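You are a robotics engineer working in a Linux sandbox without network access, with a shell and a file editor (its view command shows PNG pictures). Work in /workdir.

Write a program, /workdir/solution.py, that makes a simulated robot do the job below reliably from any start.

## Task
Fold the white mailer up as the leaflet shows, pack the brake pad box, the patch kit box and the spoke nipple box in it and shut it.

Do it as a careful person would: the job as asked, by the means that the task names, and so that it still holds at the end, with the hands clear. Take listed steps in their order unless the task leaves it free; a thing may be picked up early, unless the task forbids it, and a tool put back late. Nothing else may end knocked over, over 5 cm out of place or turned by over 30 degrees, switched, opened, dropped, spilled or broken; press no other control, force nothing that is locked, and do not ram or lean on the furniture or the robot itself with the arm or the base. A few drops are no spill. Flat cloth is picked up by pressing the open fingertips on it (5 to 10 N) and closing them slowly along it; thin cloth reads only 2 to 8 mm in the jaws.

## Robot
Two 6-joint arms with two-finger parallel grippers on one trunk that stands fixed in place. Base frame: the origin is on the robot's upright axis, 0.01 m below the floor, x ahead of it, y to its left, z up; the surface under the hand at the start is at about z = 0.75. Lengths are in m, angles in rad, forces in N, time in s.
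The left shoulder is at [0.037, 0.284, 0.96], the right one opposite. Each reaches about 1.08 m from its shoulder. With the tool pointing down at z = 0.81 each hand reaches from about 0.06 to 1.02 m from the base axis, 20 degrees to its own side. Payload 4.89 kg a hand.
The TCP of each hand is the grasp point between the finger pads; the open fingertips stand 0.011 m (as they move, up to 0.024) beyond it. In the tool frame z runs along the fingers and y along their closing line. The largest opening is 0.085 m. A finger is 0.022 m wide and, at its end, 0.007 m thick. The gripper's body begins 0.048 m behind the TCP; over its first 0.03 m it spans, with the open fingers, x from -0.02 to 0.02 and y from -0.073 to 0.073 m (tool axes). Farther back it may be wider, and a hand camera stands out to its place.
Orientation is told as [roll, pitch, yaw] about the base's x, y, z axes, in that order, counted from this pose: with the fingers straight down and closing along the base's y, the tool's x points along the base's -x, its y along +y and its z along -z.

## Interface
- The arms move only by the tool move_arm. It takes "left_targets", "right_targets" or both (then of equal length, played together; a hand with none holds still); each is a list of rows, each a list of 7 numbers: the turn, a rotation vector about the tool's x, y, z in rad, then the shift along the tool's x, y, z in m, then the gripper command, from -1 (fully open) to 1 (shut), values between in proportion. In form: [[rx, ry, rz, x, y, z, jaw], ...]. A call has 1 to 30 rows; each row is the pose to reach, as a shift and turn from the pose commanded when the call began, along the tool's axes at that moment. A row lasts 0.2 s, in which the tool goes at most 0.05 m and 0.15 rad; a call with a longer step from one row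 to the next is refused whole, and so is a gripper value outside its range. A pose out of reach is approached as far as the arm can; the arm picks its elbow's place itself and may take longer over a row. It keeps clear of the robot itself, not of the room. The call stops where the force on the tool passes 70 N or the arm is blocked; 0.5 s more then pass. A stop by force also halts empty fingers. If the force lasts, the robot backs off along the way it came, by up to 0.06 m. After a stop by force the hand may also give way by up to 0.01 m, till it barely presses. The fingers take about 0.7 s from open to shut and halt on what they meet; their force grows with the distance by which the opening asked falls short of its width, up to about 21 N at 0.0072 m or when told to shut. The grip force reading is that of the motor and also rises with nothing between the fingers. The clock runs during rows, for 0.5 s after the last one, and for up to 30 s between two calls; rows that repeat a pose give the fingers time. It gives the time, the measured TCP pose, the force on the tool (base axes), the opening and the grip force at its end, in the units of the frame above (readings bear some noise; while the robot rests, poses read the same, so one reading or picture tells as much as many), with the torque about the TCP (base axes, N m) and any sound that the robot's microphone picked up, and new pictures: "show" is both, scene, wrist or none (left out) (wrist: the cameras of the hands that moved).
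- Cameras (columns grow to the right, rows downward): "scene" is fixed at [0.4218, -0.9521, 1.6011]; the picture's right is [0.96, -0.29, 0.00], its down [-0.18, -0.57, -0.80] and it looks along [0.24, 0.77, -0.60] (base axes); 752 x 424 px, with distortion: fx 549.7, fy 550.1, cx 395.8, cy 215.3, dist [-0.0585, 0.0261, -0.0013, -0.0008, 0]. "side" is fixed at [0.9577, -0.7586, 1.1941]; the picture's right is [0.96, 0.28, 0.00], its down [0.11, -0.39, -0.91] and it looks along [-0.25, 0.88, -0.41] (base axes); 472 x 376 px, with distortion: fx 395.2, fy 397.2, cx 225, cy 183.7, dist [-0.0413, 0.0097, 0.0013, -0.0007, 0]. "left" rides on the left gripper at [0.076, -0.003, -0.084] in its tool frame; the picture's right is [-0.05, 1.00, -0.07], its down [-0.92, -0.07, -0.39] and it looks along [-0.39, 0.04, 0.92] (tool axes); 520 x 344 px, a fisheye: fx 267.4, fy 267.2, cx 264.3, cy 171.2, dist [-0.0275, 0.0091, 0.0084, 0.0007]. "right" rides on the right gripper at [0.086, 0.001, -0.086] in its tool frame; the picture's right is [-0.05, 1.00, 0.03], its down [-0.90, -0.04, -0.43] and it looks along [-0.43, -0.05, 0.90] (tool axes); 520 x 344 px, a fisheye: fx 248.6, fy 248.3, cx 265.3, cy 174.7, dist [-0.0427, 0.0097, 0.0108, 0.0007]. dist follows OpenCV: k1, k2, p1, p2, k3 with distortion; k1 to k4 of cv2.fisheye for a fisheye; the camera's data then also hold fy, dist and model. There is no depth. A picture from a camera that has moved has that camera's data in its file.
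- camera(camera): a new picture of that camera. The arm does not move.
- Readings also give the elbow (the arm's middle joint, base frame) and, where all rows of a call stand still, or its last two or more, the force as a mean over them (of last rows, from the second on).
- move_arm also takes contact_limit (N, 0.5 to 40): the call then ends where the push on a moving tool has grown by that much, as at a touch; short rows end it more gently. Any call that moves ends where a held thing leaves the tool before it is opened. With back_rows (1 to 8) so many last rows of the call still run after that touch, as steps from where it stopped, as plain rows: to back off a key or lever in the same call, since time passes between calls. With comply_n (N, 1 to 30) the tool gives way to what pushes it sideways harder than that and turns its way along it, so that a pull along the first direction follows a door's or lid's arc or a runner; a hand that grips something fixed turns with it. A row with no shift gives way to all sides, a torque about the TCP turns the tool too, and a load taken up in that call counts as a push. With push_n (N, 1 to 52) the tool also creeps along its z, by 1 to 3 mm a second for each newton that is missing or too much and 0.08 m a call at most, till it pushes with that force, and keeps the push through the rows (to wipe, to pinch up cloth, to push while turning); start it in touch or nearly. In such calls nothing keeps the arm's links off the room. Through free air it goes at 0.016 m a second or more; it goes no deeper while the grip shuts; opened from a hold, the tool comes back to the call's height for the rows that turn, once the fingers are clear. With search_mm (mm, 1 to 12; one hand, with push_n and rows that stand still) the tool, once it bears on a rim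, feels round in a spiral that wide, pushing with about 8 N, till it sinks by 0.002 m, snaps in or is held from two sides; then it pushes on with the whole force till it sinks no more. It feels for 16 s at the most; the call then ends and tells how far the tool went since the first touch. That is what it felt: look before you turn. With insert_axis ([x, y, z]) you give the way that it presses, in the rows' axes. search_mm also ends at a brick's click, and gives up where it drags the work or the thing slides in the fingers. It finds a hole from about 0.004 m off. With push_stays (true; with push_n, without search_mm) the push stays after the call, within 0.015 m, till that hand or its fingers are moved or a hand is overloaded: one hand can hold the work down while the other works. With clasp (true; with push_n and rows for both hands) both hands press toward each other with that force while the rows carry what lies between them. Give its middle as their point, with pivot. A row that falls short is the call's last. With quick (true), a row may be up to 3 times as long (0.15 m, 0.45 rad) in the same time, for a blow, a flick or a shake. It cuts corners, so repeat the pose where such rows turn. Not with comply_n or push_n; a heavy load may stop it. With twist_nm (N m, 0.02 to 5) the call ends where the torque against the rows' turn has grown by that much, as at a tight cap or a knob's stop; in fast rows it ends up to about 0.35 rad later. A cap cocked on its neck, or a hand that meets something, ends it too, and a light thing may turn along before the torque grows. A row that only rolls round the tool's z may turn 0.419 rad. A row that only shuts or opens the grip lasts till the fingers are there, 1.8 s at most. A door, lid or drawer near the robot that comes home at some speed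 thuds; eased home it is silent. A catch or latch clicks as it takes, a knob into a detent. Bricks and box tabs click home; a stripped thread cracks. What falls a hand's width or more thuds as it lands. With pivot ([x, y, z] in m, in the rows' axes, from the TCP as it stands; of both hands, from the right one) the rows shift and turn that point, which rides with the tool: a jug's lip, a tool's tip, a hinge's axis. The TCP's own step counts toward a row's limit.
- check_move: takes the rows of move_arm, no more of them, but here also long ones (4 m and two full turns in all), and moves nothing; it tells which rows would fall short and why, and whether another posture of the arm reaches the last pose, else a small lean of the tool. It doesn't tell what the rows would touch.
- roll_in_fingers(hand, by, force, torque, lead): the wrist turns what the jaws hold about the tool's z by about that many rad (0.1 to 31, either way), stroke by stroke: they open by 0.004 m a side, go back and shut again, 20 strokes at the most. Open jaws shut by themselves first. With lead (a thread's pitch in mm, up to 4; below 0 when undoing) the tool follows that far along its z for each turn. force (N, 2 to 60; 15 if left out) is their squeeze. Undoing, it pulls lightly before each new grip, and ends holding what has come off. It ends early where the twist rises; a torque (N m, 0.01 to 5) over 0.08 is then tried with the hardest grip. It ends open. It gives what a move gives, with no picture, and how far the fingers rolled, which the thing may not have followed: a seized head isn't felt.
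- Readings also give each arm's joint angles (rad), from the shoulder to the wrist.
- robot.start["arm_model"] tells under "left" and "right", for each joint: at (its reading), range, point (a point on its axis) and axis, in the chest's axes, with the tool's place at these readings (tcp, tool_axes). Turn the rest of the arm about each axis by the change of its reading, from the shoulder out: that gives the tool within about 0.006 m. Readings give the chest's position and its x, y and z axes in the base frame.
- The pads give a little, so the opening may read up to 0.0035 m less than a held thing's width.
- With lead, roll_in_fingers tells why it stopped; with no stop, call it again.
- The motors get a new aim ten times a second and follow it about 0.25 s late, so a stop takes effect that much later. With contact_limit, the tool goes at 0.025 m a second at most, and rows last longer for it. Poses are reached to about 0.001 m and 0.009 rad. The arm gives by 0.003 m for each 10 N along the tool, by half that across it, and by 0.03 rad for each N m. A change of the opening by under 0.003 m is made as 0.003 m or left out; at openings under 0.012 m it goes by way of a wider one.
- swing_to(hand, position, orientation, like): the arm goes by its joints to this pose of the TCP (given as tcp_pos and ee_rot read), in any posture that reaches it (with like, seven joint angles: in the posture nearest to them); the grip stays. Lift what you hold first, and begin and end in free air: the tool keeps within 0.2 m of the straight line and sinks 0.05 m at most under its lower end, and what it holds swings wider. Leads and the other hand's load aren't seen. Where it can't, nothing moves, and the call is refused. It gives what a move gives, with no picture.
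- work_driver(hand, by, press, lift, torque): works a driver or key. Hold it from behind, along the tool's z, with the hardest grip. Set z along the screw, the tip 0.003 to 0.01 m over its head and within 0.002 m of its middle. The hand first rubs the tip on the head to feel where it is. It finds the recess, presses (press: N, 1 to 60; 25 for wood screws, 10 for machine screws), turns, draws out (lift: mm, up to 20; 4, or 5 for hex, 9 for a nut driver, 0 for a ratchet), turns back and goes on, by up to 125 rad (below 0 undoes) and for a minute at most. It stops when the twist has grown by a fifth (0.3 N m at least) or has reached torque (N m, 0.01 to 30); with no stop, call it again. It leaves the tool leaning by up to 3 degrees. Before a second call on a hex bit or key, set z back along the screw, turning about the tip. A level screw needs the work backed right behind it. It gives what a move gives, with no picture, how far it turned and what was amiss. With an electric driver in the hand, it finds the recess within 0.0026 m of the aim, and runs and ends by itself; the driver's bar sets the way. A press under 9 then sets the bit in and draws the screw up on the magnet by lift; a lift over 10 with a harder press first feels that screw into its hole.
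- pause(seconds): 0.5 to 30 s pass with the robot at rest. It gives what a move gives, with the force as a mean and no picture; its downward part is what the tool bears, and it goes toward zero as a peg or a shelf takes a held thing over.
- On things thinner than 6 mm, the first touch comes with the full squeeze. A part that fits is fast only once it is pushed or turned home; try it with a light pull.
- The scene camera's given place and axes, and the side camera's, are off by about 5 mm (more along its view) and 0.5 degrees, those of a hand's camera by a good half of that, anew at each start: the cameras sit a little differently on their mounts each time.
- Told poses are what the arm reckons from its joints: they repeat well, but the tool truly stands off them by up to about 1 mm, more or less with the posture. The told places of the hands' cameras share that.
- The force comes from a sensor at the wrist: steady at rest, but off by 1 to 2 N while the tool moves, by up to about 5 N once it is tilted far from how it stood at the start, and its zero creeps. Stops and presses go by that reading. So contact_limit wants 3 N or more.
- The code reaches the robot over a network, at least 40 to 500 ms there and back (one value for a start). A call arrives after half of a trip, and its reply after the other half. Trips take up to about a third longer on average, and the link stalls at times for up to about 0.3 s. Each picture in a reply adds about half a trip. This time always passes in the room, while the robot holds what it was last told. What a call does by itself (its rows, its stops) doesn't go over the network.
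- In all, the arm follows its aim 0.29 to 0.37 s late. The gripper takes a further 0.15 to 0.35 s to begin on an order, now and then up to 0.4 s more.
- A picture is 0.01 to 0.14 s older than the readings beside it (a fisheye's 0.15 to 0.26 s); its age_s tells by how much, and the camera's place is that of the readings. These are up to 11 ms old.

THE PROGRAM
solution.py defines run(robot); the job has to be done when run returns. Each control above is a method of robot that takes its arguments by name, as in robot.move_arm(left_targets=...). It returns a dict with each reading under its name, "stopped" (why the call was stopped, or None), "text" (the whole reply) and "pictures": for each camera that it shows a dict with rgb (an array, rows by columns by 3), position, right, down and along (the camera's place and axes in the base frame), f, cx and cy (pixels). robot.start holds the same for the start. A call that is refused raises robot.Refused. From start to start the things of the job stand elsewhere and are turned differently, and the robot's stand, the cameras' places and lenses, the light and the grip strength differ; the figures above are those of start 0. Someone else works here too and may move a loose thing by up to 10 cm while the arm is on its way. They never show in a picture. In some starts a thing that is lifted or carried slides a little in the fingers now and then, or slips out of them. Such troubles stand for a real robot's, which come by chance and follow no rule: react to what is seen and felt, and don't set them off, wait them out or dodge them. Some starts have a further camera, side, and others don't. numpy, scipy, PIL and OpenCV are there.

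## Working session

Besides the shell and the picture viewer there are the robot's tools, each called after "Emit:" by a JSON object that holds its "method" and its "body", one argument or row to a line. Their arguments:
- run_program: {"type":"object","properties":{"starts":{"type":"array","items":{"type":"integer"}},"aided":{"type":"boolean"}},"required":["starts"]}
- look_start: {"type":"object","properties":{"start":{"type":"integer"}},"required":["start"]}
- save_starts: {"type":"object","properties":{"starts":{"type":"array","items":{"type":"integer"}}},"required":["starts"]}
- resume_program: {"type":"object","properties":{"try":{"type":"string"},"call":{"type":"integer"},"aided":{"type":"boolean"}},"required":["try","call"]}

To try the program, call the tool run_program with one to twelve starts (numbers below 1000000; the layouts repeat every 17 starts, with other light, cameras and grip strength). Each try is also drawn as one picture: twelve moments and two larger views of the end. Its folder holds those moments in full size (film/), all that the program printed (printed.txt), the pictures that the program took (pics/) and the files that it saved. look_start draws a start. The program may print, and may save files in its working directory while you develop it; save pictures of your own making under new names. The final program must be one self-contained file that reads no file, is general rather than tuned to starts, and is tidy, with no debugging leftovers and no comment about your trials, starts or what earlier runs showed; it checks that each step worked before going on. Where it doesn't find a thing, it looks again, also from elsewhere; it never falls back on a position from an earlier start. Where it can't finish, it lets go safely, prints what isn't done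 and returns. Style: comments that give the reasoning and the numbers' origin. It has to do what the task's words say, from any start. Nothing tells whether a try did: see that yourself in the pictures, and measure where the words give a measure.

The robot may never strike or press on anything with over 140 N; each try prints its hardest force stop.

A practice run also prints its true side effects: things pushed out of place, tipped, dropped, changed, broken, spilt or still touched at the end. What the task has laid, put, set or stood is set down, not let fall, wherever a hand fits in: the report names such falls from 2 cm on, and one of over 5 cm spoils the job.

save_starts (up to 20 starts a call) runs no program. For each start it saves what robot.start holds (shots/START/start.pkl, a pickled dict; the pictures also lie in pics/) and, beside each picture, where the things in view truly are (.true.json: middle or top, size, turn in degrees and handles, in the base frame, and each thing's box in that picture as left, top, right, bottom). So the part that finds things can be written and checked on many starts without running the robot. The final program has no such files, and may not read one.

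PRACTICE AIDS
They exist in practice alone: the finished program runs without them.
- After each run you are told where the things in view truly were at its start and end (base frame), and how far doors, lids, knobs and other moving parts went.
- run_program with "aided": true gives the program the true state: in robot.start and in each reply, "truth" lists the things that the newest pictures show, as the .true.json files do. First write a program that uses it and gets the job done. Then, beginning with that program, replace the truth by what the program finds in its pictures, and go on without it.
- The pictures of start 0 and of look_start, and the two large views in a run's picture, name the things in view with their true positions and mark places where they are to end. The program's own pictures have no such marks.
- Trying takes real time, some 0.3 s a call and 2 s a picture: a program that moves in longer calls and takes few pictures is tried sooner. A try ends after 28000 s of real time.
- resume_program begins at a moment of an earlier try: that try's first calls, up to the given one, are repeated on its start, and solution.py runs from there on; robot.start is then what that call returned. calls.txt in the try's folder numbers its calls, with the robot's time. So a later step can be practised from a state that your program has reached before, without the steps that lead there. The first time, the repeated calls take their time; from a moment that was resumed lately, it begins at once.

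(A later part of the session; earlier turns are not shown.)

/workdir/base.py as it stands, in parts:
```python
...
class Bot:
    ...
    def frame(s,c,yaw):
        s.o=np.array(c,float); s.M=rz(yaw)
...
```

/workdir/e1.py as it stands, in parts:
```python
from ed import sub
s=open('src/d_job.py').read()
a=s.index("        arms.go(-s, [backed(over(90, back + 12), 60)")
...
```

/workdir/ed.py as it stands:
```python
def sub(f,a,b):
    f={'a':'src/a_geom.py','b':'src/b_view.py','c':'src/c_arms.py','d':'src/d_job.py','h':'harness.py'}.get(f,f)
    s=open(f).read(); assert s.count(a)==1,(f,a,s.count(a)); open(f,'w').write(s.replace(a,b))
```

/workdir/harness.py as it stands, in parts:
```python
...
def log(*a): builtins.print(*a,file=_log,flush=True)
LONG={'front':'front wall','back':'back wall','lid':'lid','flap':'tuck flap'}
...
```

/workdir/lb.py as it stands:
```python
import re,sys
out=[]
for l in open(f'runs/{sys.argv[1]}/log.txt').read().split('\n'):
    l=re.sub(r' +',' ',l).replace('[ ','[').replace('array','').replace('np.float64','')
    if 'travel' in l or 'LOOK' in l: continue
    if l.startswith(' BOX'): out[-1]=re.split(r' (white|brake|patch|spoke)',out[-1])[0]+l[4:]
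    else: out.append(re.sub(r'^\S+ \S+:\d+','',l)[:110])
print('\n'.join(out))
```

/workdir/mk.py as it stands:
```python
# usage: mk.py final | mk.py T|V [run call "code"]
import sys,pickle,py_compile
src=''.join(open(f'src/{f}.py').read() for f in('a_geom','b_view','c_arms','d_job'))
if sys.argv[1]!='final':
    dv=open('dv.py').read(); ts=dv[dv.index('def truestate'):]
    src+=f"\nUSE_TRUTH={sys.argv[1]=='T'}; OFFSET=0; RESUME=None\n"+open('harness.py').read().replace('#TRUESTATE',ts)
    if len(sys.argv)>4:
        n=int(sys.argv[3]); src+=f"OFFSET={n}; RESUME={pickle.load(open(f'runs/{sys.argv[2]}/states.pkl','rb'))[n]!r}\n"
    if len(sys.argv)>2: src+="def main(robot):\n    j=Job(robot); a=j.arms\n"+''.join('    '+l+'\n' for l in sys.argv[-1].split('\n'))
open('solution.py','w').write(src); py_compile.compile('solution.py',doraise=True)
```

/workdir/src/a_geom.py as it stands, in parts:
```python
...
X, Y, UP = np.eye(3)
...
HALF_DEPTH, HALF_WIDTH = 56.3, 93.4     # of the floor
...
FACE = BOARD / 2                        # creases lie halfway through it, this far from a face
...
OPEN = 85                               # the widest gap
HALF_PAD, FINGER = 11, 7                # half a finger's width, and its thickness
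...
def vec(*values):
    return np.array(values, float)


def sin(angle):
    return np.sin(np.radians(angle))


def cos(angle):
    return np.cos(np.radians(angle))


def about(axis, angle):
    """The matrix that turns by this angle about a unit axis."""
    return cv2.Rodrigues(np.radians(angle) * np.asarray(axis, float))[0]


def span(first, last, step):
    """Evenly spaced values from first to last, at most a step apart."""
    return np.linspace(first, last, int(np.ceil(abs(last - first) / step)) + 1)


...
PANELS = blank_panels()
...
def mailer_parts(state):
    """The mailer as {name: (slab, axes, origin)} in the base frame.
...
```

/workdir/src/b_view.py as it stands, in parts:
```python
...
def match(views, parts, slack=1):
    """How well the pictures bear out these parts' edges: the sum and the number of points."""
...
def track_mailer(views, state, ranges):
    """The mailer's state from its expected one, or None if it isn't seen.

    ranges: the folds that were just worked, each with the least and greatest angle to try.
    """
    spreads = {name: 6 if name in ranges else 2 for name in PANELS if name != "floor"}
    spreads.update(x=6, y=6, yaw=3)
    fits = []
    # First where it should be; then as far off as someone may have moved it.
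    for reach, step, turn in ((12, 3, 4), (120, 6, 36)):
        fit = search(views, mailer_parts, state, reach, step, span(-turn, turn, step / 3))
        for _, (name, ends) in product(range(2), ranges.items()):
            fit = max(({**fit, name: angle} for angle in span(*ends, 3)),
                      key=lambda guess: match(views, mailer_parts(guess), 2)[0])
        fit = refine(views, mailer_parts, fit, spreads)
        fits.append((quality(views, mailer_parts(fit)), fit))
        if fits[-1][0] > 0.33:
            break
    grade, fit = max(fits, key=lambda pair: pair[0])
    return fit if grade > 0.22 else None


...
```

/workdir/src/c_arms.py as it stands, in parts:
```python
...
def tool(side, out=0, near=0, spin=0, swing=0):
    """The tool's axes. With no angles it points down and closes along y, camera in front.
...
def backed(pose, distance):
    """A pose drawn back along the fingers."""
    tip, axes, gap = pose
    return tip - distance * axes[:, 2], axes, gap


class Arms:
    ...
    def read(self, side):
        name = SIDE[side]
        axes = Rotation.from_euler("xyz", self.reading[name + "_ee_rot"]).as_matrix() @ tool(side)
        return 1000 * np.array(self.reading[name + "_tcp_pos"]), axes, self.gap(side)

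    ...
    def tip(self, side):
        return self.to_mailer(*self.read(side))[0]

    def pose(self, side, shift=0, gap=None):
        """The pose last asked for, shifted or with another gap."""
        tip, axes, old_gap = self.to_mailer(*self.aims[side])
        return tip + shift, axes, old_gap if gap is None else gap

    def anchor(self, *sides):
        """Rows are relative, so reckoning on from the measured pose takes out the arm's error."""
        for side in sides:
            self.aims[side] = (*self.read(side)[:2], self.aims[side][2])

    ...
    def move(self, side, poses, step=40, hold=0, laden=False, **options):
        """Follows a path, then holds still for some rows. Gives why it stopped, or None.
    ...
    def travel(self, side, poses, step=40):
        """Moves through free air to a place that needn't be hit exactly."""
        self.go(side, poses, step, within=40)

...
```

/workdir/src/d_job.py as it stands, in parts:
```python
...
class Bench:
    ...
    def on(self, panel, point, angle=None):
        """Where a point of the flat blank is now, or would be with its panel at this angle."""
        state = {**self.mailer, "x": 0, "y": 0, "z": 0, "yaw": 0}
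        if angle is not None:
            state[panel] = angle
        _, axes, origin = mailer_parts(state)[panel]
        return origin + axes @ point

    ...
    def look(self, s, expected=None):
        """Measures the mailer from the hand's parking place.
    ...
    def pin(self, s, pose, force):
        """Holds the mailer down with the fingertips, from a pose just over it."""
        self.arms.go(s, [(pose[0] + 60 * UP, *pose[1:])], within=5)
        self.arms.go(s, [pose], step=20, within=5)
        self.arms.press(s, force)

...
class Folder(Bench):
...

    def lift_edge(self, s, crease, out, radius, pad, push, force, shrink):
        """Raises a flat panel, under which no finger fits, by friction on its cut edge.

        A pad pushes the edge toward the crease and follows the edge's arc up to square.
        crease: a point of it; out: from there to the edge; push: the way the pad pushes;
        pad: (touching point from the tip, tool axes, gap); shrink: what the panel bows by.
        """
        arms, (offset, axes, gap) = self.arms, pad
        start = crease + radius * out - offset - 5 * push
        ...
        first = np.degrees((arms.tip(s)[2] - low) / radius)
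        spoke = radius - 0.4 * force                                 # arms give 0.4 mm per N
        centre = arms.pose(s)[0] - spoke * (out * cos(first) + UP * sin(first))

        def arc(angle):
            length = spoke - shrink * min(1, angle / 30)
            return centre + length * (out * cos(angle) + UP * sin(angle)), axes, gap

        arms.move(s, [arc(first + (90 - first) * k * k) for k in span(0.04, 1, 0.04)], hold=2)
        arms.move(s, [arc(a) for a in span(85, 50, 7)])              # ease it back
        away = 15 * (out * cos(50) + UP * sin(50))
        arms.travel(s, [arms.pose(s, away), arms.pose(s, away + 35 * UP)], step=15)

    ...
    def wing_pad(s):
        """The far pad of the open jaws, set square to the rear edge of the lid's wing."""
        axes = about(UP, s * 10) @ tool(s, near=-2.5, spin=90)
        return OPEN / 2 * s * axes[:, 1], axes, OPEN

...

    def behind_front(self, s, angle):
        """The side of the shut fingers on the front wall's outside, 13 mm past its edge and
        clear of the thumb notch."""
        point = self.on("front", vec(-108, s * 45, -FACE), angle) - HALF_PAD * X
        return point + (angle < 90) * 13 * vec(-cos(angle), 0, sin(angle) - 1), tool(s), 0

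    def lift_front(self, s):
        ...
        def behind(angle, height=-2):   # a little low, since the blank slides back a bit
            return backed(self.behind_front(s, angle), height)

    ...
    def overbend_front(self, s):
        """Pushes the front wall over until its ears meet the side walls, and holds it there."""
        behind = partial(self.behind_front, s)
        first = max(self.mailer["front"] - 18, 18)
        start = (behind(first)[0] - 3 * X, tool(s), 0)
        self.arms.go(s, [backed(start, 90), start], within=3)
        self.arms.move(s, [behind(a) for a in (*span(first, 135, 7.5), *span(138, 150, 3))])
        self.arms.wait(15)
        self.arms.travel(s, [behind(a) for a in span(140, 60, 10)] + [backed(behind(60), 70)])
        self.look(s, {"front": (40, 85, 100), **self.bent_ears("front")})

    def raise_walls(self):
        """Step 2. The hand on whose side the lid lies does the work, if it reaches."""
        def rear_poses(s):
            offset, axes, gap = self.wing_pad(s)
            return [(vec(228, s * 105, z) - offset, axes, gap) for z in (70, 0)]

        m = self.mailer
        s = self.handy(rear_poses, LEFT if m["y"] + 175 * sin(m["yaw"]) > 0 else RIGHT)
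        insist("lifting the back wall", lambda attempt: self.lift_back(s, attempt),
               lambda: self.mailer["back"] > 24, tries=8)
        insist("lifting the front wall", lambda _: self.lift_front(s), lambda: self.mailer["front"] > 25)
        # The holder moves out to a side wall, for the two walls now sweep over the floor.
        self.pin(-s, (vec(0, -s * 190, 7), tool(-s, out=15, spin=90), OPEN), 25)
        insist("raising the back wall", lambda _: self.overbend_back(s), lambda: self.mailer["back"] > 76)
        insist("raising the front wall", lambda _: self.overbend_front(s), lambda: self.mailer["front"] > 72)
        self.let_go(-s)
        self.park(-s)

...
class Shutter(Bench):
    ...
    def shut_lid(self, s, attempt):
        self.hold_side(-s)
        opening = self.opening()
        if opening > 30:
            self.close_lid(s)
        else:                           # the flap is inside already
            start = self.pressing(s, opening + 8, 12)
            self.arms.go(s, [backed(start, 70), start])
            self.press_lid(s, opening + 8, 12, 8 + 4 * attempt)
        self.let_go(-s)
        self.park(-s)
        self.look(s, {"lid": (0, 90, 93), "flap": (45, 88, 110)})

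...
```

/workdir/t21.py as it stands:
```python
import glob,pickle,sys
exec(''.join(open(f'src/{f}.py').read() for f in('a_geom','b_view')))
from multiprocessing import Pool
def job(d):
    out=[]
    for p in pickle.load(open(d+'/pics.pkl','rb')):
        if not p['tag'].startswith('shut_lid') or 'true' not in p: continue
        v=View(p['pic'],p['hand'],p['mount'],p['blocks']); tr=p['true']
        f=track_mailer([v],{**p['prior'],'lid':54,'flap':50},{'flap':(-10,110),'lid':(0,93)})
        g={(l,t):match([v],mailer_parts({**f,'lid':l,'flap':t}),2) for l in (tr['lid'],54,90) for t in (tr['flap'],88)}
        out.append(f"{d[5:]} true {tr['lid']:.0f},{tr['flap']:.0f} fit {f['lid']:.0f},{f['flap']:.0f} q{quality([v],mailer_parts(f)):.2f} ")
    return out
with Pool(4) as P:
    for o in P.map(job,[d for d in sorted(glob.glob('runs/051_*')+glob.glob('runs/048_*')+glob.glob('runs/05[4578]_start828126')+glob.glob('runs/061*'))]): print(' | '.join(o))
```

```bash
cd /workdir && python3 - <<'E'
from ed import sub
sub('b','''    spreads = {name: 6 if name in ranges else 2 for name in PANELS if name != "floor"}
''','''    def score(guess):
        return match(views, mailer_parts(guess), 2)[0]

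    def fold_by_fold(guess):
        for _, (name, ends) in product(range(2), ranges.items()):
            guess = max(({**guess, name: angle} for angle in span(*ends, 3)), key=score)
        return guess

    halfway = {name: np.mean(ends) for name, ends in ranges.items()}    # a second guess to begin from
    spreads = {name: 6 if name in ranges else 2 for name in PANELS if name != "floor"}
''')
sub('b','''        for _, (name, ends) in product(range(2), ranges.items()):
            fit = max(({**fit, name: angle} for angle in span(*ends, 3)),
                      key=lambda guess: match(views, mailer_parts(guess), 2)[0])
        fit = refine''','''        fit = max(fold_by_fold(fit), fold_by_fold({**fit, **halfway}), key=score)
        fit = refine''')
sub('d','self.look(s, {"lid": (0, 90, 93), "flap": (45, 88, 110)})','self.look(s, {"flap": (-10, 88, 110), "lid": (0, 90, 93)})')
sub('t21.py',"{**p['prior'],'lid':54,'flap':50}","p['prior']")
E
python3 t21.py | tr '\n' ' ' | sed 's/_start/:/g; s/ true//g'; echo; nproc; W=140 ./lg 054_start592219 119 150
```

```text
048:1 92,95 fit 92,101 q0.33  048:10 94,92 fit 94,89 q0.31  048:11 92,95 fit 92,98 q0.31  048:12 93,95 fit 93,95 q0.32  048:15 92,92 fit 91,95 q0.37  048:16 92,85 fit 92,98 q0.34  048:2 92,110 fit 92,110 q0.32  048:3 92,101 fit 92,101 q0.31  048:5 92,92 fit 92,92 q0.33  048:6 92,79 fit 92,79 q0.37  048:7 92,110 fit 92,110 q0.39   051:17 93,110 fit 93,95 q0.33  051:20 93,104 fit 93,104 q0.28  051:21 92,79 fit 92,79 q0.34  051:23 92,98 fit 92,98 q0.36  051:24 92,85 fit 92,92 q0.37  051:25 92,95 fit 91,95 q0.35  051:26 93,82 fit 92,81 q0.37   051:29 92,95 fit 92,95 q0.31  051:30 92,92 fit 92,92 q0.37  051:31 93,84 fit 93,101 q0.39  051:32 93,84 fit 93,98 q0.30  054:828126 52,49 fit 52,52 q0.35  | 054:828126 52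,51 fit 52,54 q0.34  | 054:828126 53,49 fit 53,51 q0.36  | 054:828126 53,52 fit 53,54 q0.36  | 054:828126 53,52 fit 53,54 q0.36  055:828126 18,81 fit 17,83 q0.39  | 055:828126 50,82 fit 51,82 q0.37  057:828126 55,9 fit 93,86 q0.34  058:828126 53,51 fit 52,53 q0.35  061:828126 91,88 fit 92,98 q0.36  
2
[120] pin:807 l[0.4 190.2 68. ] F[-0.7 -1. 0.2] g85.2/0 
[121] pin:808 l[-0.1 190.1 7. ] F[-0.5 -0.5 1.1] g85.2/0 
[122] pin:809 l[-0.1 189.9 6.3] F[-1.3 2.6 23.8] g85.6/4 
[123] overbend_back:971 r[158.7 -109.7 61.7] F[0.6 0.2 0.3] g85.2/0 
[124] overbend_back:972 r[15.7 -110.7 148.6] F[1.5 0.1 0.4] g85.2/1 Lid=6 
[125] overbend_back:973 r[48.7 -110.2 136. ] F[0.8 -0.2 0.2] g22.0/0 
[126] overbend_back:974 r[56.2 -110.4 135.9] F[1.3 -0.2 0.4] g2.8/75 B=89 Lid=2 rW=-1 white=[-1 1 2]-0/0 
[127] overbend_back:975 r[-0.9 -111.2 110.8] F[-1.4 0.8 31.3] g2.8/75 Lid=-51 lbE=-7 lO=-2 rbE=-7 white=[-4 0 3]-1/1 
[129] overbend_back:978 r[43.6 -110.8 135. ] F[-0.3 -0.1 0.7] g2.8/75 Lid=9 lbE=-14 lO=0 rbE=-14 white=[-1 1 2]-0/0 
[130] overbend_back:979 r[62.5 -110.5 136.1] F[0.1 -0.1 0.6] g60.4/0 B=87 Lid=-4 
[131] travel:623 r[2.8 -160.4 191.3] F[0.6 0.2 -0.3] g60.4/0 
[132] travel:623 r[-141.7 -146.9 190.4] F[0.4 0.1 -0.2] g85.2/0 
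 LOOK 133 overbend_back:981 1s q0.45 B=87 Lid=-2 lbE=-15 rbE=-9 d[-1.6 -0.9 -0.4] ERR[-0.2 -0.8 0.2] 
[134] overbend_front:988 r[-129.7 -44.9 14.5] F[0.2 -0. 0.4] g0.0/65 
[135] overbend_front:989 r[-23.7 -45.9 28.8] F[-3.6 -0.9 3.2] g0.0/64 F=90 rO=0 white=[38 2 2]10/0 
[137] travel:623 r[-100.7 -45.7 113.6] F[0.1 0.2 0.1] g0.0/65 F=50 
[138] travel:623 r[-140.1 -147.3 190. ] F[0.1 0.4 -0.1] g85.2/0 
 LOOK 139 overbend_front:992 1s q0.46 F=50 lfE=-1 rfE=-0 d[30.8 21.2 9.9] ERR[-0.4 -0.4 0.2] 
[140] overbend_front:988 r[-125.8 -45.4 22.2] F[0.3 0.2 0.8] g0.0/65 
[141] overbend_front:989 r[-23.9 -45.7 28.7] F[-1.6 0.3 1.1] g0.0/64 F=89 white=[39 4 2]10/0 
[143] travel:623 r[-101.6 -44.8 113.7] F[-0.1 0.3 0.4] g0.0/64 F=52 white=[48 6 2]13/0 
[144] travel:623 r[-162.5 -122.5 190.2] F[0.1 0.4 0.1] g85.2/0 
 LOOK 145 overbend_front:992 2s q0.41 F=96 lfE=-8 rfE=-9 d[31.9 36. 13.5] ERR[0.1 -1.3 0.5] F:96/52 lfE:-8/0 rfE:-9/0
[147] travel:623 l[-1.9 204.5 61.8] F[-0.8 0.3 -0.5] g85.2/0 B=85 
[148] travel:623 l[141.5 146.5 190. ] F[-1.1 0.3 0.2] g85.2/0 
[150] travel:623 l[250. 147.5 260.7] F[-0.1 0.1 0.2] g85.2/0 
 SPOT 151 brake [190.5 175.5 38.5 76.2 38.1] ERR[0.3 -0.3 -0.1 0.2 0.1]
 SPOT 151 patch NONE true [-323.1 -130.7 39.6]
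 SPOT 151 spoke NONE true [-270.9 -206.4 -6.4]
```

```bash
cd /workdir && python3 - <<'E'
from ed import sub
sub('b','''    halfway = {name: np.mean(ends) for name, ends in ranges.items()}    # a second guess to begin from
''','''    failed = {name: ends[0] for name, ends in ranges.items()}       # a second guess to begin from
''')
sub('b','**halfway','**failed')
sub('d','self.look(s, {"flap": (-10, 88, 110), "lid": (0, 90, 93)})','self.look(s, {"lid": (-6, 90, 93), "flap": (5, 88, 110)})')
sub('t21.py',"{'flap':(-10,110),'lid':(0,93)}","{'lid':(-6,93),'flap':(5,110)}")
sub('d','''    def behind_front(self, s, angle):
        """The side of the shut fingers on the front wall's outside, 13 mm past its edge and
        clear of the thumb notch."""
        point = self.on("front", vec(-108, s * 45, -FACE), angle) - HALF_PAD * X
''','''    def behind_front(self, s, y, angle):
        """The side of the shut fingers on the front wall's outside, 13 mm past its edge.
        They are clear of the thumb notch if y is more than 17 mm off the middle."""
        point = self.on("front", vec(-108, y, -FACE), angle) - HALF_PAD * X
''')
sub('d','backed(self.behind_front(s, angle), height)','backed(self.behind_front(s, s * 45, angle), height)')
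sub('d','''        behind = partial(self.behind_front, s)
''','''        behind = partial(self.behind_front, s, -s * 23)     # near the holder, so as not to turn the blank
''')
sub('d','self.pin(-s, (vec(0, -s * 190, 7), tool(-s, out=15, spin=90), OPEN), 25)','self.pin(-s, (vec(0, -s * 162, 9), tool(-s, out=25, spin=90), OPEN), 40)')
E
python3 t21.py | tr '\n' ' ' | sed 's/_start/:/g; s/ true//g; s/ q0.[0-9]*//g'; echo
cat > x9.txt <<'E'
s=-1
a.anchor(s) if 0 else None
robot.camera(camera='right')
def st(): return ' '.join(f"{k}={SPY.T['white mailer '+LONG[k]]['now']:.1f}" for k in('back','lid','right wing') if 'white mailer '+LONG[k] in SPY.T),(a.frame.T@(np.array(SPY.T['white mailer lid']['centre'])*1000-a.origin))
log(st(),a.pose(s)[0],a.tip(s))
radius=162.5; first=0.6; spoke=radius-2.6; _,axes,gap=a.pose(s)
centre=a.pose(s)[0]-spoke*(X*cos(first)+UP*sin(first))
for ang in (0.9,1.2,1.6,2,2.5,3,3.5,4,5,6,7,8,10,12,15):
    a.move(s,[(centre+spoke*(X*cos(ang)+UP*sin(ang)),axes,gap)],hold=2); log('   BOX',ang,st())
E
python3 mk.py V 054_start592219 27 "$(cat x9.txt)"
```

```text
048:1 92,95 fit 92,95  048:10 94,92 fit 94,89  048:11 92,95 fit 92,95  048:12 93,95 fit 93,95  048:15 92,92 fit 92,92  048:16 92,85 fit 92,98  048:2 92,110 fit 92,110  048:3 92,101 fit 92,101  048:5 92,92 fit 92,92  048:6 92,79 fit 92,79  048:7 92,110 fit 92,110   051:17 93,110 fit 93,95  051:20 93,104 fit 93,104  051:21 92,79 fit 92,79  051:23 92,98 fit 92,98  051:24 92,85 fit 92,92  051:25 92,95 fit 91,95  051:26 93,82 fit 92,81   051:29 92,95 fit 92,95  051:30 92,92 fit 92,92  051:31 93,84 fit 93,101  051:32 93,84 fit 93,98  054:828126 52,49 fit 52,52  | 054:828126 52,51 fit 52,54  | 054:828126 53,49 fit 53,51  | 054:828126 53,52 fit 53,54  | 054:828126 53,52 fit 53,54  055:828126 18,81 fit 17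,83  | 055:828126 50,82 fit 51,82  057:828126 55,9 fit 55,7  058:828126 53,51 fit 52,53  061:828126 91,88 fit 92,98  
```

Emit:
{"method": "resume_program", "body": {
  "try": "054_start592219",
  "call": 27,
  "aided": true
}}

```text
start 592219: the program ran to its end; ended at 86 s after 16 calls; force stops 0; side effects: mailer is still touched; mailer right dust is still touched; picture: runs/062_start592219/film.png
truly, at the start (base frame, m): white mailer middle [0.395, -0.101, 0.744], turned -58.0 degrees; brake pad box middle [0.42, 0.211, 0.75], turned -86.0 degrees; white mailer inside top [0.398, -0.099, 0.745], turned -58.0 degrees; patch kit box middle [0.381, -0.386, 0.751], turned -85.0 degrees; spoke nipple box middle [0.473, -0.386, 0.75], turned -131.0 degrees; white mailer tuck flap middle [0.615, 0.037, 0.744], turned to -0.0 degrees (shut 90.0, open 0.0); white mailer lid middle [0.544, -0.008, 0.744], turned to -0.0 degrees (shut 90.0, open 0.0); white mailer right lid wing middle [0.601, -0.098, 0.744], turned to 0.0 degrees (shut 90.0, open 0.0); white mailer left lid wing middle [0.488, 0.082, 0.744], turned to 0.0 degrees (shut 90.0, open 0.0); white mailer back wall middle [0.47, -0.054, 0.744], turned to -0.0 degrees (shut 90.0, open 0.0); white mailer right back ear middle [0.53, -0.152, 0.744], turned to 0.0 degrees (shut 90.0, open 0.0); white mailer left back ear middle [0.408, 0.043, 0.744], turned to 0.0 degrees (shut 90.0, open 0.0); mailer leaflet middle [0.826, -0.138, 0.875], turned -98.0 degrees; white mailer right outer wall middle [0.461, -0.208, 0.744], turned to -0.0 degrees (shut 90.0, open 0.0); orange t-shirt middle [0.565, -0.674, 0.772], its own corners (two of the hem, then the upper outer ends) [[0.49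, -0.644, 0.744], [0.55, -0.701, 0.747], [0.543, -0.757, 0.743], [0.521, -0.579, 0.743]], the middle of its top edge [0.659, -0.71, 0.751], 18% lying open; white mailer left outer wall middle [0.328, 0.006, 0.744], turned to -0.0 degrees (shut 90.0, open 0.0)
truly, at the end (base frame, m): white mailer middle [0.394, -0.102, 0.744], turned -58.0 degrees; brake pad box middle [0.42, 0.211, 0.75], turned -86.0 degrees; white mailer inside top [0.398, -0.1, 0.745], turned -58.0 degrees; patch kit box middle [0.381, -0.386, 0.751], turned -85.0 degrees; spoke nipple box middle [0.473, -0.386, 0.75], turned -131.0 degrees; white mailer right lid wing middle [0.597, -0.1, 0.772], turned to 1.9 degrees (shut 90.0, open 0.0); white mailer front wall middle [0.319, -0.149, 0.744], turned to 0.0 degrees (shut 90.0, open 0.0); white mailer lid middle [0.541, -0.01, 0.771], turned to 8.4 degrees (shut 90.0, open 0.0); white mailer right back ear middle [0.529, -0.153, 0.749], turned to 0.0 degrees (shut 90.0, open 0.0); white mailer back wall middle [0.47, -0.055, 0.749], turned to 9.2 degrees (shut 90.0, open 0.0); white mailer right outer wall middle [0.461, -0.209, 0.744], turned to 0.0 degrees (shut 90.0, open 0.0); white mailer tuck flap middle [0.609, 0.032, 0.796], turned to -0.0 degrees (shut 90.0, open 0.0); white mailer right front ear middle [0.381, -0.246, 0.744], turned to 0.0 degrees (shut 90.0, open 0.0); white mailer left outer wall middle [0.327, 0.005, 0.744], turned to 0.0 degrees (shut 90.0, open 0.0); white mailer left front ear middle [0.259, -0.051, 0.744], turned to 0.0 degrees (shut 90.0, open 0.0); white mailer right wall top middle [0.48, -0.239, 0.744], turned to -0.0 degrees (shut 90.0, open 0.0)
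truly, parts that move: white mailer tuck flap turns from 90 (shut) to 0 (open) degrees: -0 at the start, -0 to -0 on the way, -0 at the end; white mailer lid turns from 90 (shut) to 0 (open) degrees: -0 at the start, -0 to 8.4 on the way, 8.4 at the end; white mailer right lid wing turns from 90 (shut) to 0 (open) degrees: 0 at the start, 0 to 1.9 on the way, 1.9 at the end; white mailer left lid wing turns from 90 (shut) to 0 (open) degrees: 0 at the start, 0 to 0 on the way, 0 at the end; white mailer back wall turns from 90 (shut) to 0 (open) degrees: -0 at the start, -0 to 9.2 on the way, 9.2 at the end; white mailer right back ear turns from 90 (shut) to 0 (open) degrees: 0 at the start, 0 to 0 on the way, 0 at the end; white mailer left back ear turns from 90 (shut) to 0 (open) degrees: 0 at the start, 0 to 0 on the way, 0 at the end; white mailer right outer wall turns from 90 (shut) to 0 (open) degrees: -0 at the start, -0 to -0 on the way, 0 at the end
```

```bash
cd /workdir; python3 lb.py 062_start592219
```

```text
('back=0.4 lid=0.3 right wing=0.2', ([175.8, -0.4, 3. ])) [174.5 -94.6 4.7] [176.6 -95.8 4.8]
 r[176.5 -95.8 5.3] F[7.7 -3.5 -0.4] g85.2/0  0.9 ('back=0.5 lid=0.4 right wing=0.3', ([175.8, -0.4, 3. ]))
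 r[176.4 -95.9 6.9] F[7.9 -3.6 0. ] g85.2/1  1.2 ('back=0.8 lid=0.7 right wing=0.5', ([175.8, -0.4, 4. ]))
 r[176.4 -95.9 7.5] F[8. -3.6 0. ] g85.2/1  1.6 ('back=0.9 lid=0.9 right wing=0.6', ([175.3, -1.3, 5. ]))
 r[176.3 -95.9 9. ] F[8.1 -3.7 -0.2] g85.2/1  2 ('back=1.2 lid=1.2 right wing=0.8', ([175.3, -1.3, 6. ]))
 r[176.2 -96. 10.5] F[8.1 -3.6 0. ] g85.2/0 B=2 Lid=2  2.5 ('back=1.5 lid=1.5 right wing=0.9', ([175.3, -1.3, 7. ]))
 r[176. -96. 12.1] F[8.1 -3.4 -0.1] g85.6/0  3 ('back=1.8 lid=1.9 right wing=1.1', ([175.3, -1.3, 8. ]))
 r[175.9 -95.9 12.7] F[8.3 -3.6 0. ] g85.6/1  3.5 ('back=1.9 lid=2.0 right wing=1.2', ([175.3, -1.3, 8. ]))
 r[175.9 -95.9 14.5] F[8.2 -3.4 0. ] g85.6/0  4 ('back=2.3 lid=2.4 right wing=1.4', ([175.3, -1.3, 9. ]))
 r[175.7 -95.9 17.3] F[7.1 -3.6 0.2] g85.6/0  5 ('back=2.9 lid=2.9 right wing=1.4', ([175.3, -1.3, 11. ]))
 r[175.5 -95.9 19.8] F[7. -3.8 0.5] g85.6/1 B=4  6 ('back=3.6 lid=3.4 right wing=1.4', ([175.3, -1.3, 13. ]))
 r[175.1 -95.9 22.7] F[5.2 -3.6 0.3] g85.2/0 Lid=4 rW=2  7 ('back=4.2 lid=4.0 right wing=1.5', ([174.4, -0.8, 14. ]))
 r[174.5 -95.7 25.8] F[7.7 -3.8 0.2] g85.6/1  8 ('back=4.8 lid=4.7 right wing=1.6', ([174.4, -0.8, 16. ]))
 r[173.7 -95.7 31.4] F[5.9 -3.5 -0.2] g85.6/1 B=6 Lid=6  10 ('back=6.2 lid=5.6 right wing=1.9', ([174.4, -0.8, 20. ]))
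 r[172.6 -95.6 36.9] F[5.1 -3.4 0.2] g85.2/1 B=8  12 ('back=7.6 lid=6.5 right wing=1.9', ([173. , -1.1, 24. ]))
 r[170.6 -95.6 44.5] F[5.7 -3.7 0.5] g85.6/1 Lid=8  15 ('back=9.2 lid=8.4 right wing=1.9', ([172.2, -0.5, 29. ]))
```

```bash
cd /workdir
cat > mkx.py <<'E'
# builds x9.txt: a copy of lift_edge whose arc is replaced by TAIL (argv[1] file), plus driver (argv[2] file)
import sys,textwrap
s=open('src/d_job.py').read()
f=s[s.index('    def lift_edge'):s.index('        arms.move(s, [arc(first + (90')]
open('x9.txt','w').write(textwrap.dedent(f)+textwrap.indent(open(sys.argv[1]).read(),'    ')+open(sys.argv[2]).read())
E
cat > xa.txt <<'E'
f0=arms.force(s)-zero
angles=VAR[0](first)
arms.move(s,[arc(x) for x in angles],hold=2)
log('RESULT',VAR[1],force,f0,arms.force(s)-zero,[round(SPY.T['white mailer '+LONG[k]]['now'],1) for k in('back','lid')],round(low,1))
arms.move(s,[arc(x) for x in span(angles[-1],1,3)])
arms.travel(s,[arms.pose(s,8*out),arms.pose(s,8*out+30*UP)])
E
cat > xb.txt <<'E'
s=-1
robot.camera(camera='right')
fast=lambda first:[first+(90-first)*k*k for k in span(0.04,0.4,0.04)]
slow=lambda first:span(first,14.5,0.5)
for rep in range(3):
  for prof,name,force in ((fast,'fast',6.5),(slow,'slow',6.5),(fast,'fast',5),(slow,'slow',5)):
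    VAR=(prof,name)
    lift_edge(j,s,vec(HALF_DEPTH,s*103,0),X,162.5,j.wing_pad(s),vec(-cos(19),-s*sin(19),0),force,-0.5)
E
python3 mkx.py xa.txt xb.txt; python3 mk.py V 054_start592219 20 "$(cat x9.txt)"
```

```text
(no output)
```

Emit:
{"method": "resume_program", "body": {
  "try": "054_start592219",
  "call": 20,
  "aided": true
}}

```text
start 592219: the program ran to its end; ended at 341 s after 132 calls; force stops 0; side effects: mailer is still touched; picture: runs/063_start592219/film.png
truly, at the start (base frame, m): white mailer middle [0.395, -0.101, 0.744], turned -58.0 degrees; brake pad box middle [0.42, 0.211, 0.75], turned -86.0 degrees; white mailer inside top [0.398, -0.099, 0.745], turned -58.0 degrees; patch kit box middle [0.381, -0.386, 0.751], turned -85.0 degrees; spoke nipple box middle [0.473, -0.386, 0.75], turned -131.0 degrees; white mailer tuck flap middle [0.615, 0.037, 0.744], turned to -0.0 degrees (shut 90.0, open 0.0); white mailer lid middle [0.544, -0.008, 0.744], turned to -0.0 degrees (shut 90.0, open 0.0); white mailer right lid wing middle [0.601, -0.098, 0.744], turned to 0.0 degrees (shut 90.0, open 0.0); white mailer left lid wing middle [0.488, 0.082, 0.744], turned to 0.0 degrees (shut 90.0, open 0.0); white mailer back wall middle [0.47, -0.054, 0.744], turned to -0.0 degrees (shut 90.0, open 0.0); white mailer right back ear middle [0.53, -0.152, 0.744], turned to 0.0 degrees (shut 90.0, open 0.0); white mailer left back ear middle [0.408, 0.043, 0.744], turned to 0.0 degrees (shut 90.0, open 0.0); mailer leaflet middle [0.826, -0.138, 0.875], turned -98.0 degrees; white mailer right outer wall middle [0.461, -0.208, 0.744], turned to -0.0 degrees (shut 90.0, open 0.0); orange t-shirt middle [0.565, -0.674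, 0.772], its own corners (two of the hem, then the upper outer ends) [[0.49, -0.644, 0.744], [0.55, -0.701, 0.747], [0.543, -0.757, 0.743], [0.521, -0.579, 0.743]], the middle of its top edge [0.659, -0.71, 0.751], 18% lying open; white mailer left outer wall middle [0.328, 0.006, 0.744], turned to -0.0 degrees (shut 90.0, open 0.0)
truly, at the end (base frame, m): white mailer middle [0.394, -0.103, 0.744], turned -58.0 degrees; brake pad box middle [0.42, 0.211, 0.75], turned -86.0 degrees; white mailer inside top [0.398, -0.101, 0.745], turned -58.0 degrees; patch kit box middle [0.381, -0.386, 0.751], turned -85.0 degrees; spoke nipple box middle [0.473, -0.386, 0.75], turned -131.0 degrees; white mailer right lid wing middle [0.6, -0.1, 0.745], turned to 0.6 degrees (shut 90.0, open 0.0); white mailer front wall middle [0.319, -0.15, 0.744], turned to 0.0 degrees (shut 90.0, open 0.0); white mailer lid middle [0.544, -0.01, 0.744], turned to 0.4 degrees (shut 90.0, open 0.0); white mailer right back ear middle [0.529, -0.155, 0.744], turned to 0.0 degrees (shut 90.0, open 0.0); white mailer back wall middle [0.47, -0.056, 0.744], turned to -0.0 degrees (shut 90.0, open 0.0); white mailer right outer wall middle [0.461, -0.21, 0.744], turned to 0.0 degrees (shut 90.0, open 0.0); white mailer right front ear middle [0.38, -0.247, 0.744], turned to 0.0 degrees (shut 90.0, open 0.0); white mailer tuck flap middle [0.616, 0.034, 0.745], turned to -0.0 degrees (shut 90.0, open 0.0); white mailer left outer wall middle [0.328, 0.004, 0.744], turned to 0.0 degrees (shut 90.0, open 0.0); white mailer left front ear middle [0.259, -0.051, 0.744], turned to 0.0 degrees (shut 90.0, open 0.0); white mailer right wall top middle [0.479, -0.241, 0.744], turned to -0.0 degrees (shut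 90.0, open 0.0)
truly, parts that move: white mailer tuck flap turns from 90 (shut) to 0 (open) degrees: -0 at the start, -0 to -0 on the way, -0 at the end; white mailer lid turns from 90 (shut) to 0 (open) degrees: -0 at the start, -0 to 8.9 on the way, 0.4 at the end; white mailer right lid wing turns from 90 (shut) to 0 (open) degrees: 0 at the start, 0 to 1.9 on the way, 0.6 at the end; white mailer left lid wing turns from 90 (shut) to 0 (open) degrees: 0 at the start, 0 to 0 on the way, 0 at the end; white mailer back wall turns from 90 (shut) to 0 (open) degrees: -0 at the start, -0 to 9.6 on the way, -0 at the end; white mailer right back ear turns from 90 (shut) to 0 (open) degrees: 0 at the start, 0 to 0 on the way, 0 at the end; white mailer left back ear turns from 90 (shut) to 0 (open) degrees: 0 at the start, 0 to 0 on the way, 0 at the end; white mailer right outer wall turns from 90 (shut) to 0 (open) degrees: -0 at the start, -0 to -0 on the way, 0 at the end
```

```bash
cd /workdir; grep RESULT runs/063_start592219/log.txt | sed 's/  */ /g'
```

```text
RESULT fast 6.5 [ 8.8 -2.6 0. ] [ 6.2 -2.5 0.5] [9.0, 8.6] 3.3
RESULT slow 6.5 [ 7.3 -1.5 -0.2] [ 6.5 -3. 0. ] [9.3, 8.5] 3.6
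RESULT fast 5 [ 7.3 -0.7 0.3] [ 5.1 -0.4 0.4] [9.6, 8.3] 3.6
RESULT slow 5 [ 7.3 -1.5 0.5] [ 3.5 -0.9 -0.3] [9.3, 7.3] 3.4
RESULT fast 6.5 [ 7.9 -3.2 -0.1] [ 6.6 -2.8 0.9] [9.1, 8.9] 3.6
RESULT slow 6.5 [ 9.7 -2. -0.3] [ 6.5 -3.4 0.2] [9.1, 8.7] 3.4
RESULT fast 5 [ 6.6 -2.5 -0.9] [ 5.8 -2.2 -0.1] [9.4, 8.5] 3.4
RESULT slow 5 [ 9.2 -0.4 -0.4] [ 6. -2.8 0.3] [9.3, 8.2] 3.5
RESULT fast 6.5 [ 8. -0.6 0.6] [ 5.6 -2.6 0.6] [9.5, 8.4] 3.5
RESULT slow 6.5 [ 9.3 -1. -0.3] [ 7.4 -2.7 0.5] [8.8, 8.8] 3.2
RESULT fast 5 [ 5.4 -1.3 -0.3] [ 5.2 -2.9 -0.1] [9.6, 8.1] 3.2
RESULT slow 5 [ 8.3 -0.9 0.1] [ 4.3 -0.9 -0.1] [9.4, 7.7] 3.9
```

```bash
cd /workdir
cat > xb.txt <<'E'
s=-1
robot.camera(camera='right')
for top in (0.44,0.48,0.52,0.56,0.64,0.8,1):
    VAR=(lambda first:[first+(90-first)*k*k for k in span(0.04,top,0.0401)],round(90*top*top))
    lift_edge(j,s,vec(HALF_DEPTH,s*103,0),X,162.5,j.wing_pad(s),vec(-cos(19),-s*sin(19),0),6.5,-0.5)
    r=SPY.T['white mailer back wall']['now']; log('RESULT rest',r,SPY.T['white mailer lid']['now'],SPY.T['white mailer']['tilt'],a.force(1))
    if r>5: break
E
python3 mkx.py xa.txt xb.txt; python3 mk.py V 054_start592219 20 "$(cat x9.txt)"
```

```text
(no output)
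```

Emit:
{"method": "resume_program", "body": {
  "try": "054_start592219",
  "call": 20,
  "aided": true
}}

```text
start 592219: the program ran to its end; ended at 222 s after 75 calls; force stops 0; side effects: mailer is still touched; picture: runs/064_start592219/film.png
truly, at the start (base frame, m): white mailer middle [0.395, -0.101, 0.744], turned -58.0 degrees; brake pad box middle [0.42, 0.211, 0.75], turned -86.0 degrees; white mailer inside top [0.398, -0.099, 0.745], turned -58.0 degrees; patch kit box middle [0.381, -0.386, 0.751], turned -85.0 degrees; spoke nipple box middle [0.473, -0.386, 0.75], turned -131.0 degrees; white mailer tuck flap middle [0.615, 0.037, 0.744], turned to -0.0 degrees (shut 90.0, open 0.0); white mailer lid middle [0.544, -0.008, 0.744], turned to -0.0 degrees (shut 90.0, open 0.0); white mailer right lid wing middle [0.601, -0.098, 0.744], turned to 0.0 degrees (shut 90.0, open 0.0); white mailer left lid wing middle [0.488, 0.082, 0.744], turned to 0.0 degrees (shut 90.0, open 0.0); white mailer back wall middle [0.47, -0.054, 0.744], turned to -0.0 degrees (shut 90.0, open 0.0); white mailer right back ear middle [0.53, -0.152, 0.744], turned to 0.0 degrees (shut 90.0, open 0.0); white mailer left back ear middle [0.408, 0.043, 0.744], turned to 0.0 degrees (shut 90.0, open 0.0); mailer leaflet middle [0.826, -0.138, 0.875], turned -98.0 degrees; white mailer right outer wall middle [0.461, -0.208, 0.744], turned to -0.0 degrees (shut 90.0, open 0.0); orange t-shirt middle [0.565, -0.674, 0.772], its own corners (two of the hem, then the upper outer ends) [[0.49, -0.644, 0.744], [0.55, -0.701, 0.747], [0.543, -0.757, 0.743], [0.521, -0.579, 0.743]], the middle of its top edge [0.659, -0.71, 0.751], 18% lying open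; white mailer left outer wall middle [0.328, 0.006, 0.744], turned to -0.0 degrees (shut 90.0, open 0.0)
truly, at the end (base frame, m): white mailer middle [0.394, -0.103, 0.744], turned -58.0 degrees; white mailer inside top [0.398, -0.101, 0.745], turned -58.0 degrees; patch kit box middle [0.381, -0.386, 0.751], turned -85.0 degrees; spoke nipple box middle [0.473, -0.386, 0.75], turned -131.0 degrees; white mailer right lid wing middle [0.6, -0.1, 0.744], turned to -0.2 degrees (shut 90.0, open 0.0); white mailer front wall middle [0.319, -0.15, 0.744], turned to 0.0 degrees (shut 90.0, open 0.0); white mailer lid middle [0.544, -0.01, 0.744], turned to -1.1 degrees (shut 90.0, open 0.0); white mailer right back ear middle [0.529, -0.155, 0.744], turned to -0.0 degrees (shut 90.0, open 0.0); white mailer back wall middle [0.47, -0.056, 0.744], turned to 0.7 degrees (shut 90.0, open 0.0); white mailer right outer wall middle [0.461, -0.21, 0.744], turned to 0.0 degrees (shut 90.0, open 0.0); white mailer right front ear middle [0.38, -0.247, 0.744], turned to 0.0 degrees (shut 90.0, open 0.0); white mailer tuck flap middle [0.616, 0.034, 0.744], turned to 1.3 degrees (shut 90.0, open 0.0); white mailer left outer wall middle [0.328, 0.004, 0.744], turned to 0.0 degrees (shut 90.0, open 0.0); white mailer left front ear middle [0.259, -0.051, 0.744], turned to 0.0 degrees (shut 90.0, open 0.0); white mailer right wall top middle [0.48, -0.241, 0.744], turned to -0.0 degrees (shut 90.0, open 0.0); white mailer left back ear middle [0.408, 0.041, 0.744], turned to -0.0 degrees (shut 90.0, open 0.0)
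truly, parts that move: white mailer tuck flap turns from 90 (shut) to 0 (open) degrees: -0 at the start, -0 to 1.3 on the way, 1.3 at the end; white mailer lid turns from 90 (shut) to 0 (open) degrees: -0 at the start, -1.1 to 13.3 on the way, -1.1 at the end; white mailer right lid wing turns from 90 (shut) to 0 (open) degrees: 0 at the start, -0.2 to 1.9 on the way, -0.2 at the end; white mailer left lid wing turns from 90 (shut) to 0 (open) degrees: 0 at the start, 0 to 0 on the way, 0 at the end; white mailer back wall turns from 90 (shut) to 0 (open) degrees: -0 at the start, -0 to 15.7 on the way, 0.7 at the end; white mailer right back ear turns from 90 (shut) to 0 (open) degrees: 0 at the start, 0 to 0 on the way, -0 at the end; white mailer left back ear turns from 90 (shut) to 0 (open) degrees: 0 at the start, 0 to 0 on the way, -0 at the end; white mailer right outer wall turns from 90 (shut) to 0 (open) degrees: -0 at the start, -0 to -0 on the way, 0 at the end
```

```bash
cd /workdir; grep RESULT runs/064_start592219/log.txt | sed 's/  */ /g'; W=120 ./lg 054_start592219 60 104 | grep -E "lift_edge:8(79|90|91)|LOOK"
```

```text
RESULT 17 6.5 [10.1 -3.3 -0.4] [ 5.7 -1.1 0.3] [11.0, 10.1] 3.6
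RESULT rest -0.0 0.3 0 [-3.2 4.4 28.5]
RESULT 21 6.5 [ 8.1 -2.9 0.4] [ 5.1 -2.5 0.7] [13.5, 11.9] 3.7
RESULT rest -0.0 0.4 0 [-4.1 3.9 28. ]
RESULT 24 6.5 [ 9.1 -3.2 -0.5] [ 5. -2.2 0.2] [15.7, 13.3] 3.5
RESULT rest 0.2 -0.3 0 [-4.1 3.2 28.1]
RESULT 28 6.5 [ 9.3 -3.2 -0.1] [ 0.5 -0.1 -0.5] [1.5, 0.4] 3.4
RESULT rest 0.4 -0.6 0 [-3.9 2.7 28.1]
RESULT 37 6.5 [ 8.8 -1. 0. ] [ 0.2 -0.2 0. ] [2.6, 0.4] 3.4
RESULT rest 0.6 -0.9 0 [-4. 2.7 28.2]
RESULT 58 6.5 [ 7.4 -0.9 0.1] [-0.2 -0.6 0. ] [2.6, -0.9] 3.7
RESULT rest 0.6 -1.0 0 [-4.1 2.2 30.6]
RESULT 90 6.5 [ 7.9 -0.7 0.3] [-0.2 0.1 0.3] [2.0, -0.8] 3.6
RESULT rest 0.7 -1.1 0 [-3.9 1.9 30.4]
[61] lift_edge:879 r[176.4 -96.1 4.6] F[10.3 -2.6 -0.1] g85.6/1 
[62] lift_edge:890 r[13.3 -93.9 162.1] F[0.1 0.2 0.5] g85.2/0 B=4 white=[-1 0 2]-0/0 
[63] lift_edge:891 r[116. -93.9 125.1] F[-0.1 0.1 0.1] g85.2/0 
 LOOK 67 lift_back:911 1s q0.51 B=-2 Lid=2 d[2.4 2.3 0.3] ERR[2.9 2. 0.5] B:-2/4 rfE:3/0
[78] lift_edge:879 r[173.9 -94.5 5.5] F[7.6 -1.3 0.3] g85.6/0 
[79] lift_edge:890 r[13.4 -93.4 164.4] F[0. -0.1 0.4] g85.2/0 
[80] lift_edge:891 r[115.9 -93.8 126.3] F[-0.2 0.1 0.2] g85.2/0 
 LOOK 84 lift_back:911 0s q0.53 B=-1 Lid=2 d[-0.1 -0.3 -0.1] ERR[2.9 1.6 0.5] B:-1/3 rfE:4/0
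[95] lift_edge:879 r[173.8 -94.6 5.7] F[9.7 -3.2 0.6] g85.6/1 
[96] lift_edge:890 r[12.7 -93.6 164.2] F[1.3 -0.4 1. ] g85.2/1 B=84 Lid=9 rW=3 
[97] lift_edge:891 r[115.2 -93.8 125.2] F[0.4 0. 0.3] g85.2/0 B=49 Lid=3 
 LOOK 101 lift_back:911 0s q0.58 B=36 Lid=-1 d[-2.7 -3. -0.3] ERR[0.3 -0.9 0.2] rfE:3/0
```

```bash
cd /workdir
python3 - <<'E'
from ed import sub
sub('d','''        def arc(angle):
            length = spoke - shrink * min(1, angle / 30)
            return centre + length * (out * cos(angle) + UP * sin(angle)), axes, gap

        arms.move(s, [arc(first + (90 - first) * k * k) for k in span(0.04, 1, 0.04)], hold=2)
''','''        def arc(angle):
            length = spoke - shrink * min(1, angle / 30) - bow
            return centre + length * (out * cos(angle) + UP * sin(angle)), axes, gap

        bow = 0
        if shrink:
            arms.move(s, [arc(first + (90 - first) * k * k) for k in span(0.04, 1, 0.04)], hold=2)
        else:
            for angle in (10, 16, 22, 28, 36):
                arms.move(s, [arc(a) for a in span(first, angle, 1.2)], hold=2)
                felt = (zero - arms.force(s)) @ about(Y, -angle) @ push
                first, bow = angle, np.clip(bow + (force + 2 - felt) / 3, -0.5, 2.5)
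            arms.move(s, [arc(a) for a in span(first, 90, 4)], hold=2)
''')
sub('d','shrink=-0.5','shrink=0')
E
python3 mk.py V 054_start592219 16 "j.fold_tray(); j.pack(); j.shut()"; sed -n 14,18p runs/054_start592219/calls.txt
```

```text
14 33.6 s camera
15 37.1 s move_arm
16 37.4 s camera
17 39.9 s check_move
18 42.5 s move_arm
```

Emit:
{"method": "resume_program", "body": {
  "try": "054_start592219",
  "call": 16,
  "aided": true
}}

```text
start 592219: the program ran to its end; ended at 1006 s after 396 calls; force stops 0; side effects: none; picture: runs/065_start592219/film.png
truly, at the start (base frame, m): white mailer middle [0.395, -0.101, 0.744], turned -58.0 degrees; brake pad box middle [0.42, 0.211, 0.75], turned -86.0 degrees; white mailer inside top [0.398, -0.099, 0.745], turned -58.0 degrees; patch kit box middle [0.381, -0.386, 0.751], turned -85.0 degrees; spoke nipple box middle [0.473, -0.386, 0.75], turned -131.0 degrees; white mailer tuck flap middle [0.615, 0.037, 0.744], turned to -0.0 degrees (shut 90.0, open 0.0); white mailer lid middle [0.544, -0.008, 0.744], turned to -0.0 degrees (shut 90.0, open 0.0); white mailer right lid wing middle [0.601, -0.098, 0.744], turned to 0.0 degrees (shut 90.0, open 0.0); white mailer left lid wing middle [0.488, 0.082, 0.744], turned to 0.0 degrees (shut 90.0, open 0.0); white mailer back wall middle [0.47, -0.054, 0.744], turned to -0.0 degrees (shut 90.0, open 0.0); white mailer right back ear middle [0.53, -0.152, 0.744], turned to 0.0 degrees (shut 90.0, open 0.0); white mailer left back ear middle [0.408, 0.043, 0.744], turned to 0.0 degrees (shut 90.0, open 0.0); mailer leaflet middle [0.826, -0.138, 0.875], turned -98.0 degrees; white mailer right outer wall middle [0.461, -0.208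, 0.744], turned to -0.0 degrees (shut 90.0, open 0.0); orange t-shirt middle [0.565, -0.674, 0.772], its own corners (two of the hem, then the upper outer ends) [[0.49, -0.644, 0.744], [0.55, -0.701, 0.747], [0.543, -0.757, 0.743], [0.521, -0.579, 0.743]], the middle of its top edge [0.659, -0.71, 0.751], 18% lying open; white mailer left outer wall middle [0.328, 0.006, 0.744], turned to -0.0 degrees (shut 90.0, open 0.0)
truly, at the end (base frame, m): white mailer middle [0.522, -0.076, 0.744], turned -89.0 degrees; brake pad box middle [0.523, -0.025, 0.753], turned 2.0 degrees; white mailer inside top [0.526, -0.076, 0.745], turned -89.0 degrees; patch kit box middle [0.526, -0.133, 0.754], turned -178.0 degrees; spoke nipple box middle [0.526, -0.076, 0.753], turned -178.0 degrees; white mailer left wall top middle [0.52, 0.014, 0.809], turned to 89.6 degrees (shut 90.0, open 0.0); white mailer right wall top middle [0.524, -0.167, 0.809], turned to 92.7 degrees (shut 90.0, open 0.0); white mailer right front ear middle [0.492, -0.167, 0.775], turned to 89.5 degrees (shut 90.0, open 0.0); white mailer left front ear middle [0.488, 0.013, 0.775], turned to 89.5 degrees (shut 90.0, open 0.0); white mailer left outer wall middle [0.52, 0.017, 0.777], turned to 89.6 degrees (shut 90.0, open 0.0); white mailer right outer wall middle [0.524, -0.17, 0.777], turned to 89.6 degrees (shut 90.0, open 0.0); white mailer left lid wing middle [0.522, 0.006, 0.783], turned to 89.1 degrees (shut 90.0, open 0.0); white mailer right lid wing middle [0.525, -0.158, 0.783], turned to 91.3 degrees (shut 90.0, open 0.0); white mailer left inner wall middle [0.52, 0.01, 0.777], turned to 89.8 degrees (shut 90.0, open 0.0); white mailer right inner wall middle [0.524, -0.163, 0.777],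 turned to 86.6 degrees (shut 90.0, open 0.0); white mailer left back ear middle [0.551, 0.014, 0.775], turned to 89.5 degrees (shut 90.0, open 0.0)
truly, parts that move: white mailer tuck flap turns from 90 (shut) to 0 (open) degrees: -0 at the start, -2.4 to 117.4 on the way, 88.4 at the end; white mailer lid turns from 90 (shut) to 0 (open) degrees: -0 at the start, -60 to 91.2 on the way, 91.2 at the end; white mailer right lid wing turns from 90 (shut) to 0 (open) degrees: 0 at the start, -0.7 to 165.9 on the way, 91.3 at the end; white mailer left lid wing turns from 90 (shut) to 0 (open) degrees: 0 at the start, 0 to 165.4 on the way, 89.1 at the end; white mailer back wall turns from 90 (shut) to 0 (open) degrees: -0 at the start, -0 to 92.4 on the way, 91.1 at the end; white mailer right back ear turns from 90 (shut) to 0 (open) degrees: 0 at the start, -37.5 to 156.8 on the way, 89.5 at the end; white mailer left back ear turns from 90 (shut) to 0 (open) degrees: 0 at the start, -37.5 to 153.3 on the way, 89.5 at the end; white mailer right outer wall turns from 90 (shut) to 0 (open) degrees: -0 at the start, -0 to 90.4 on the way, 89.6 at the end
```

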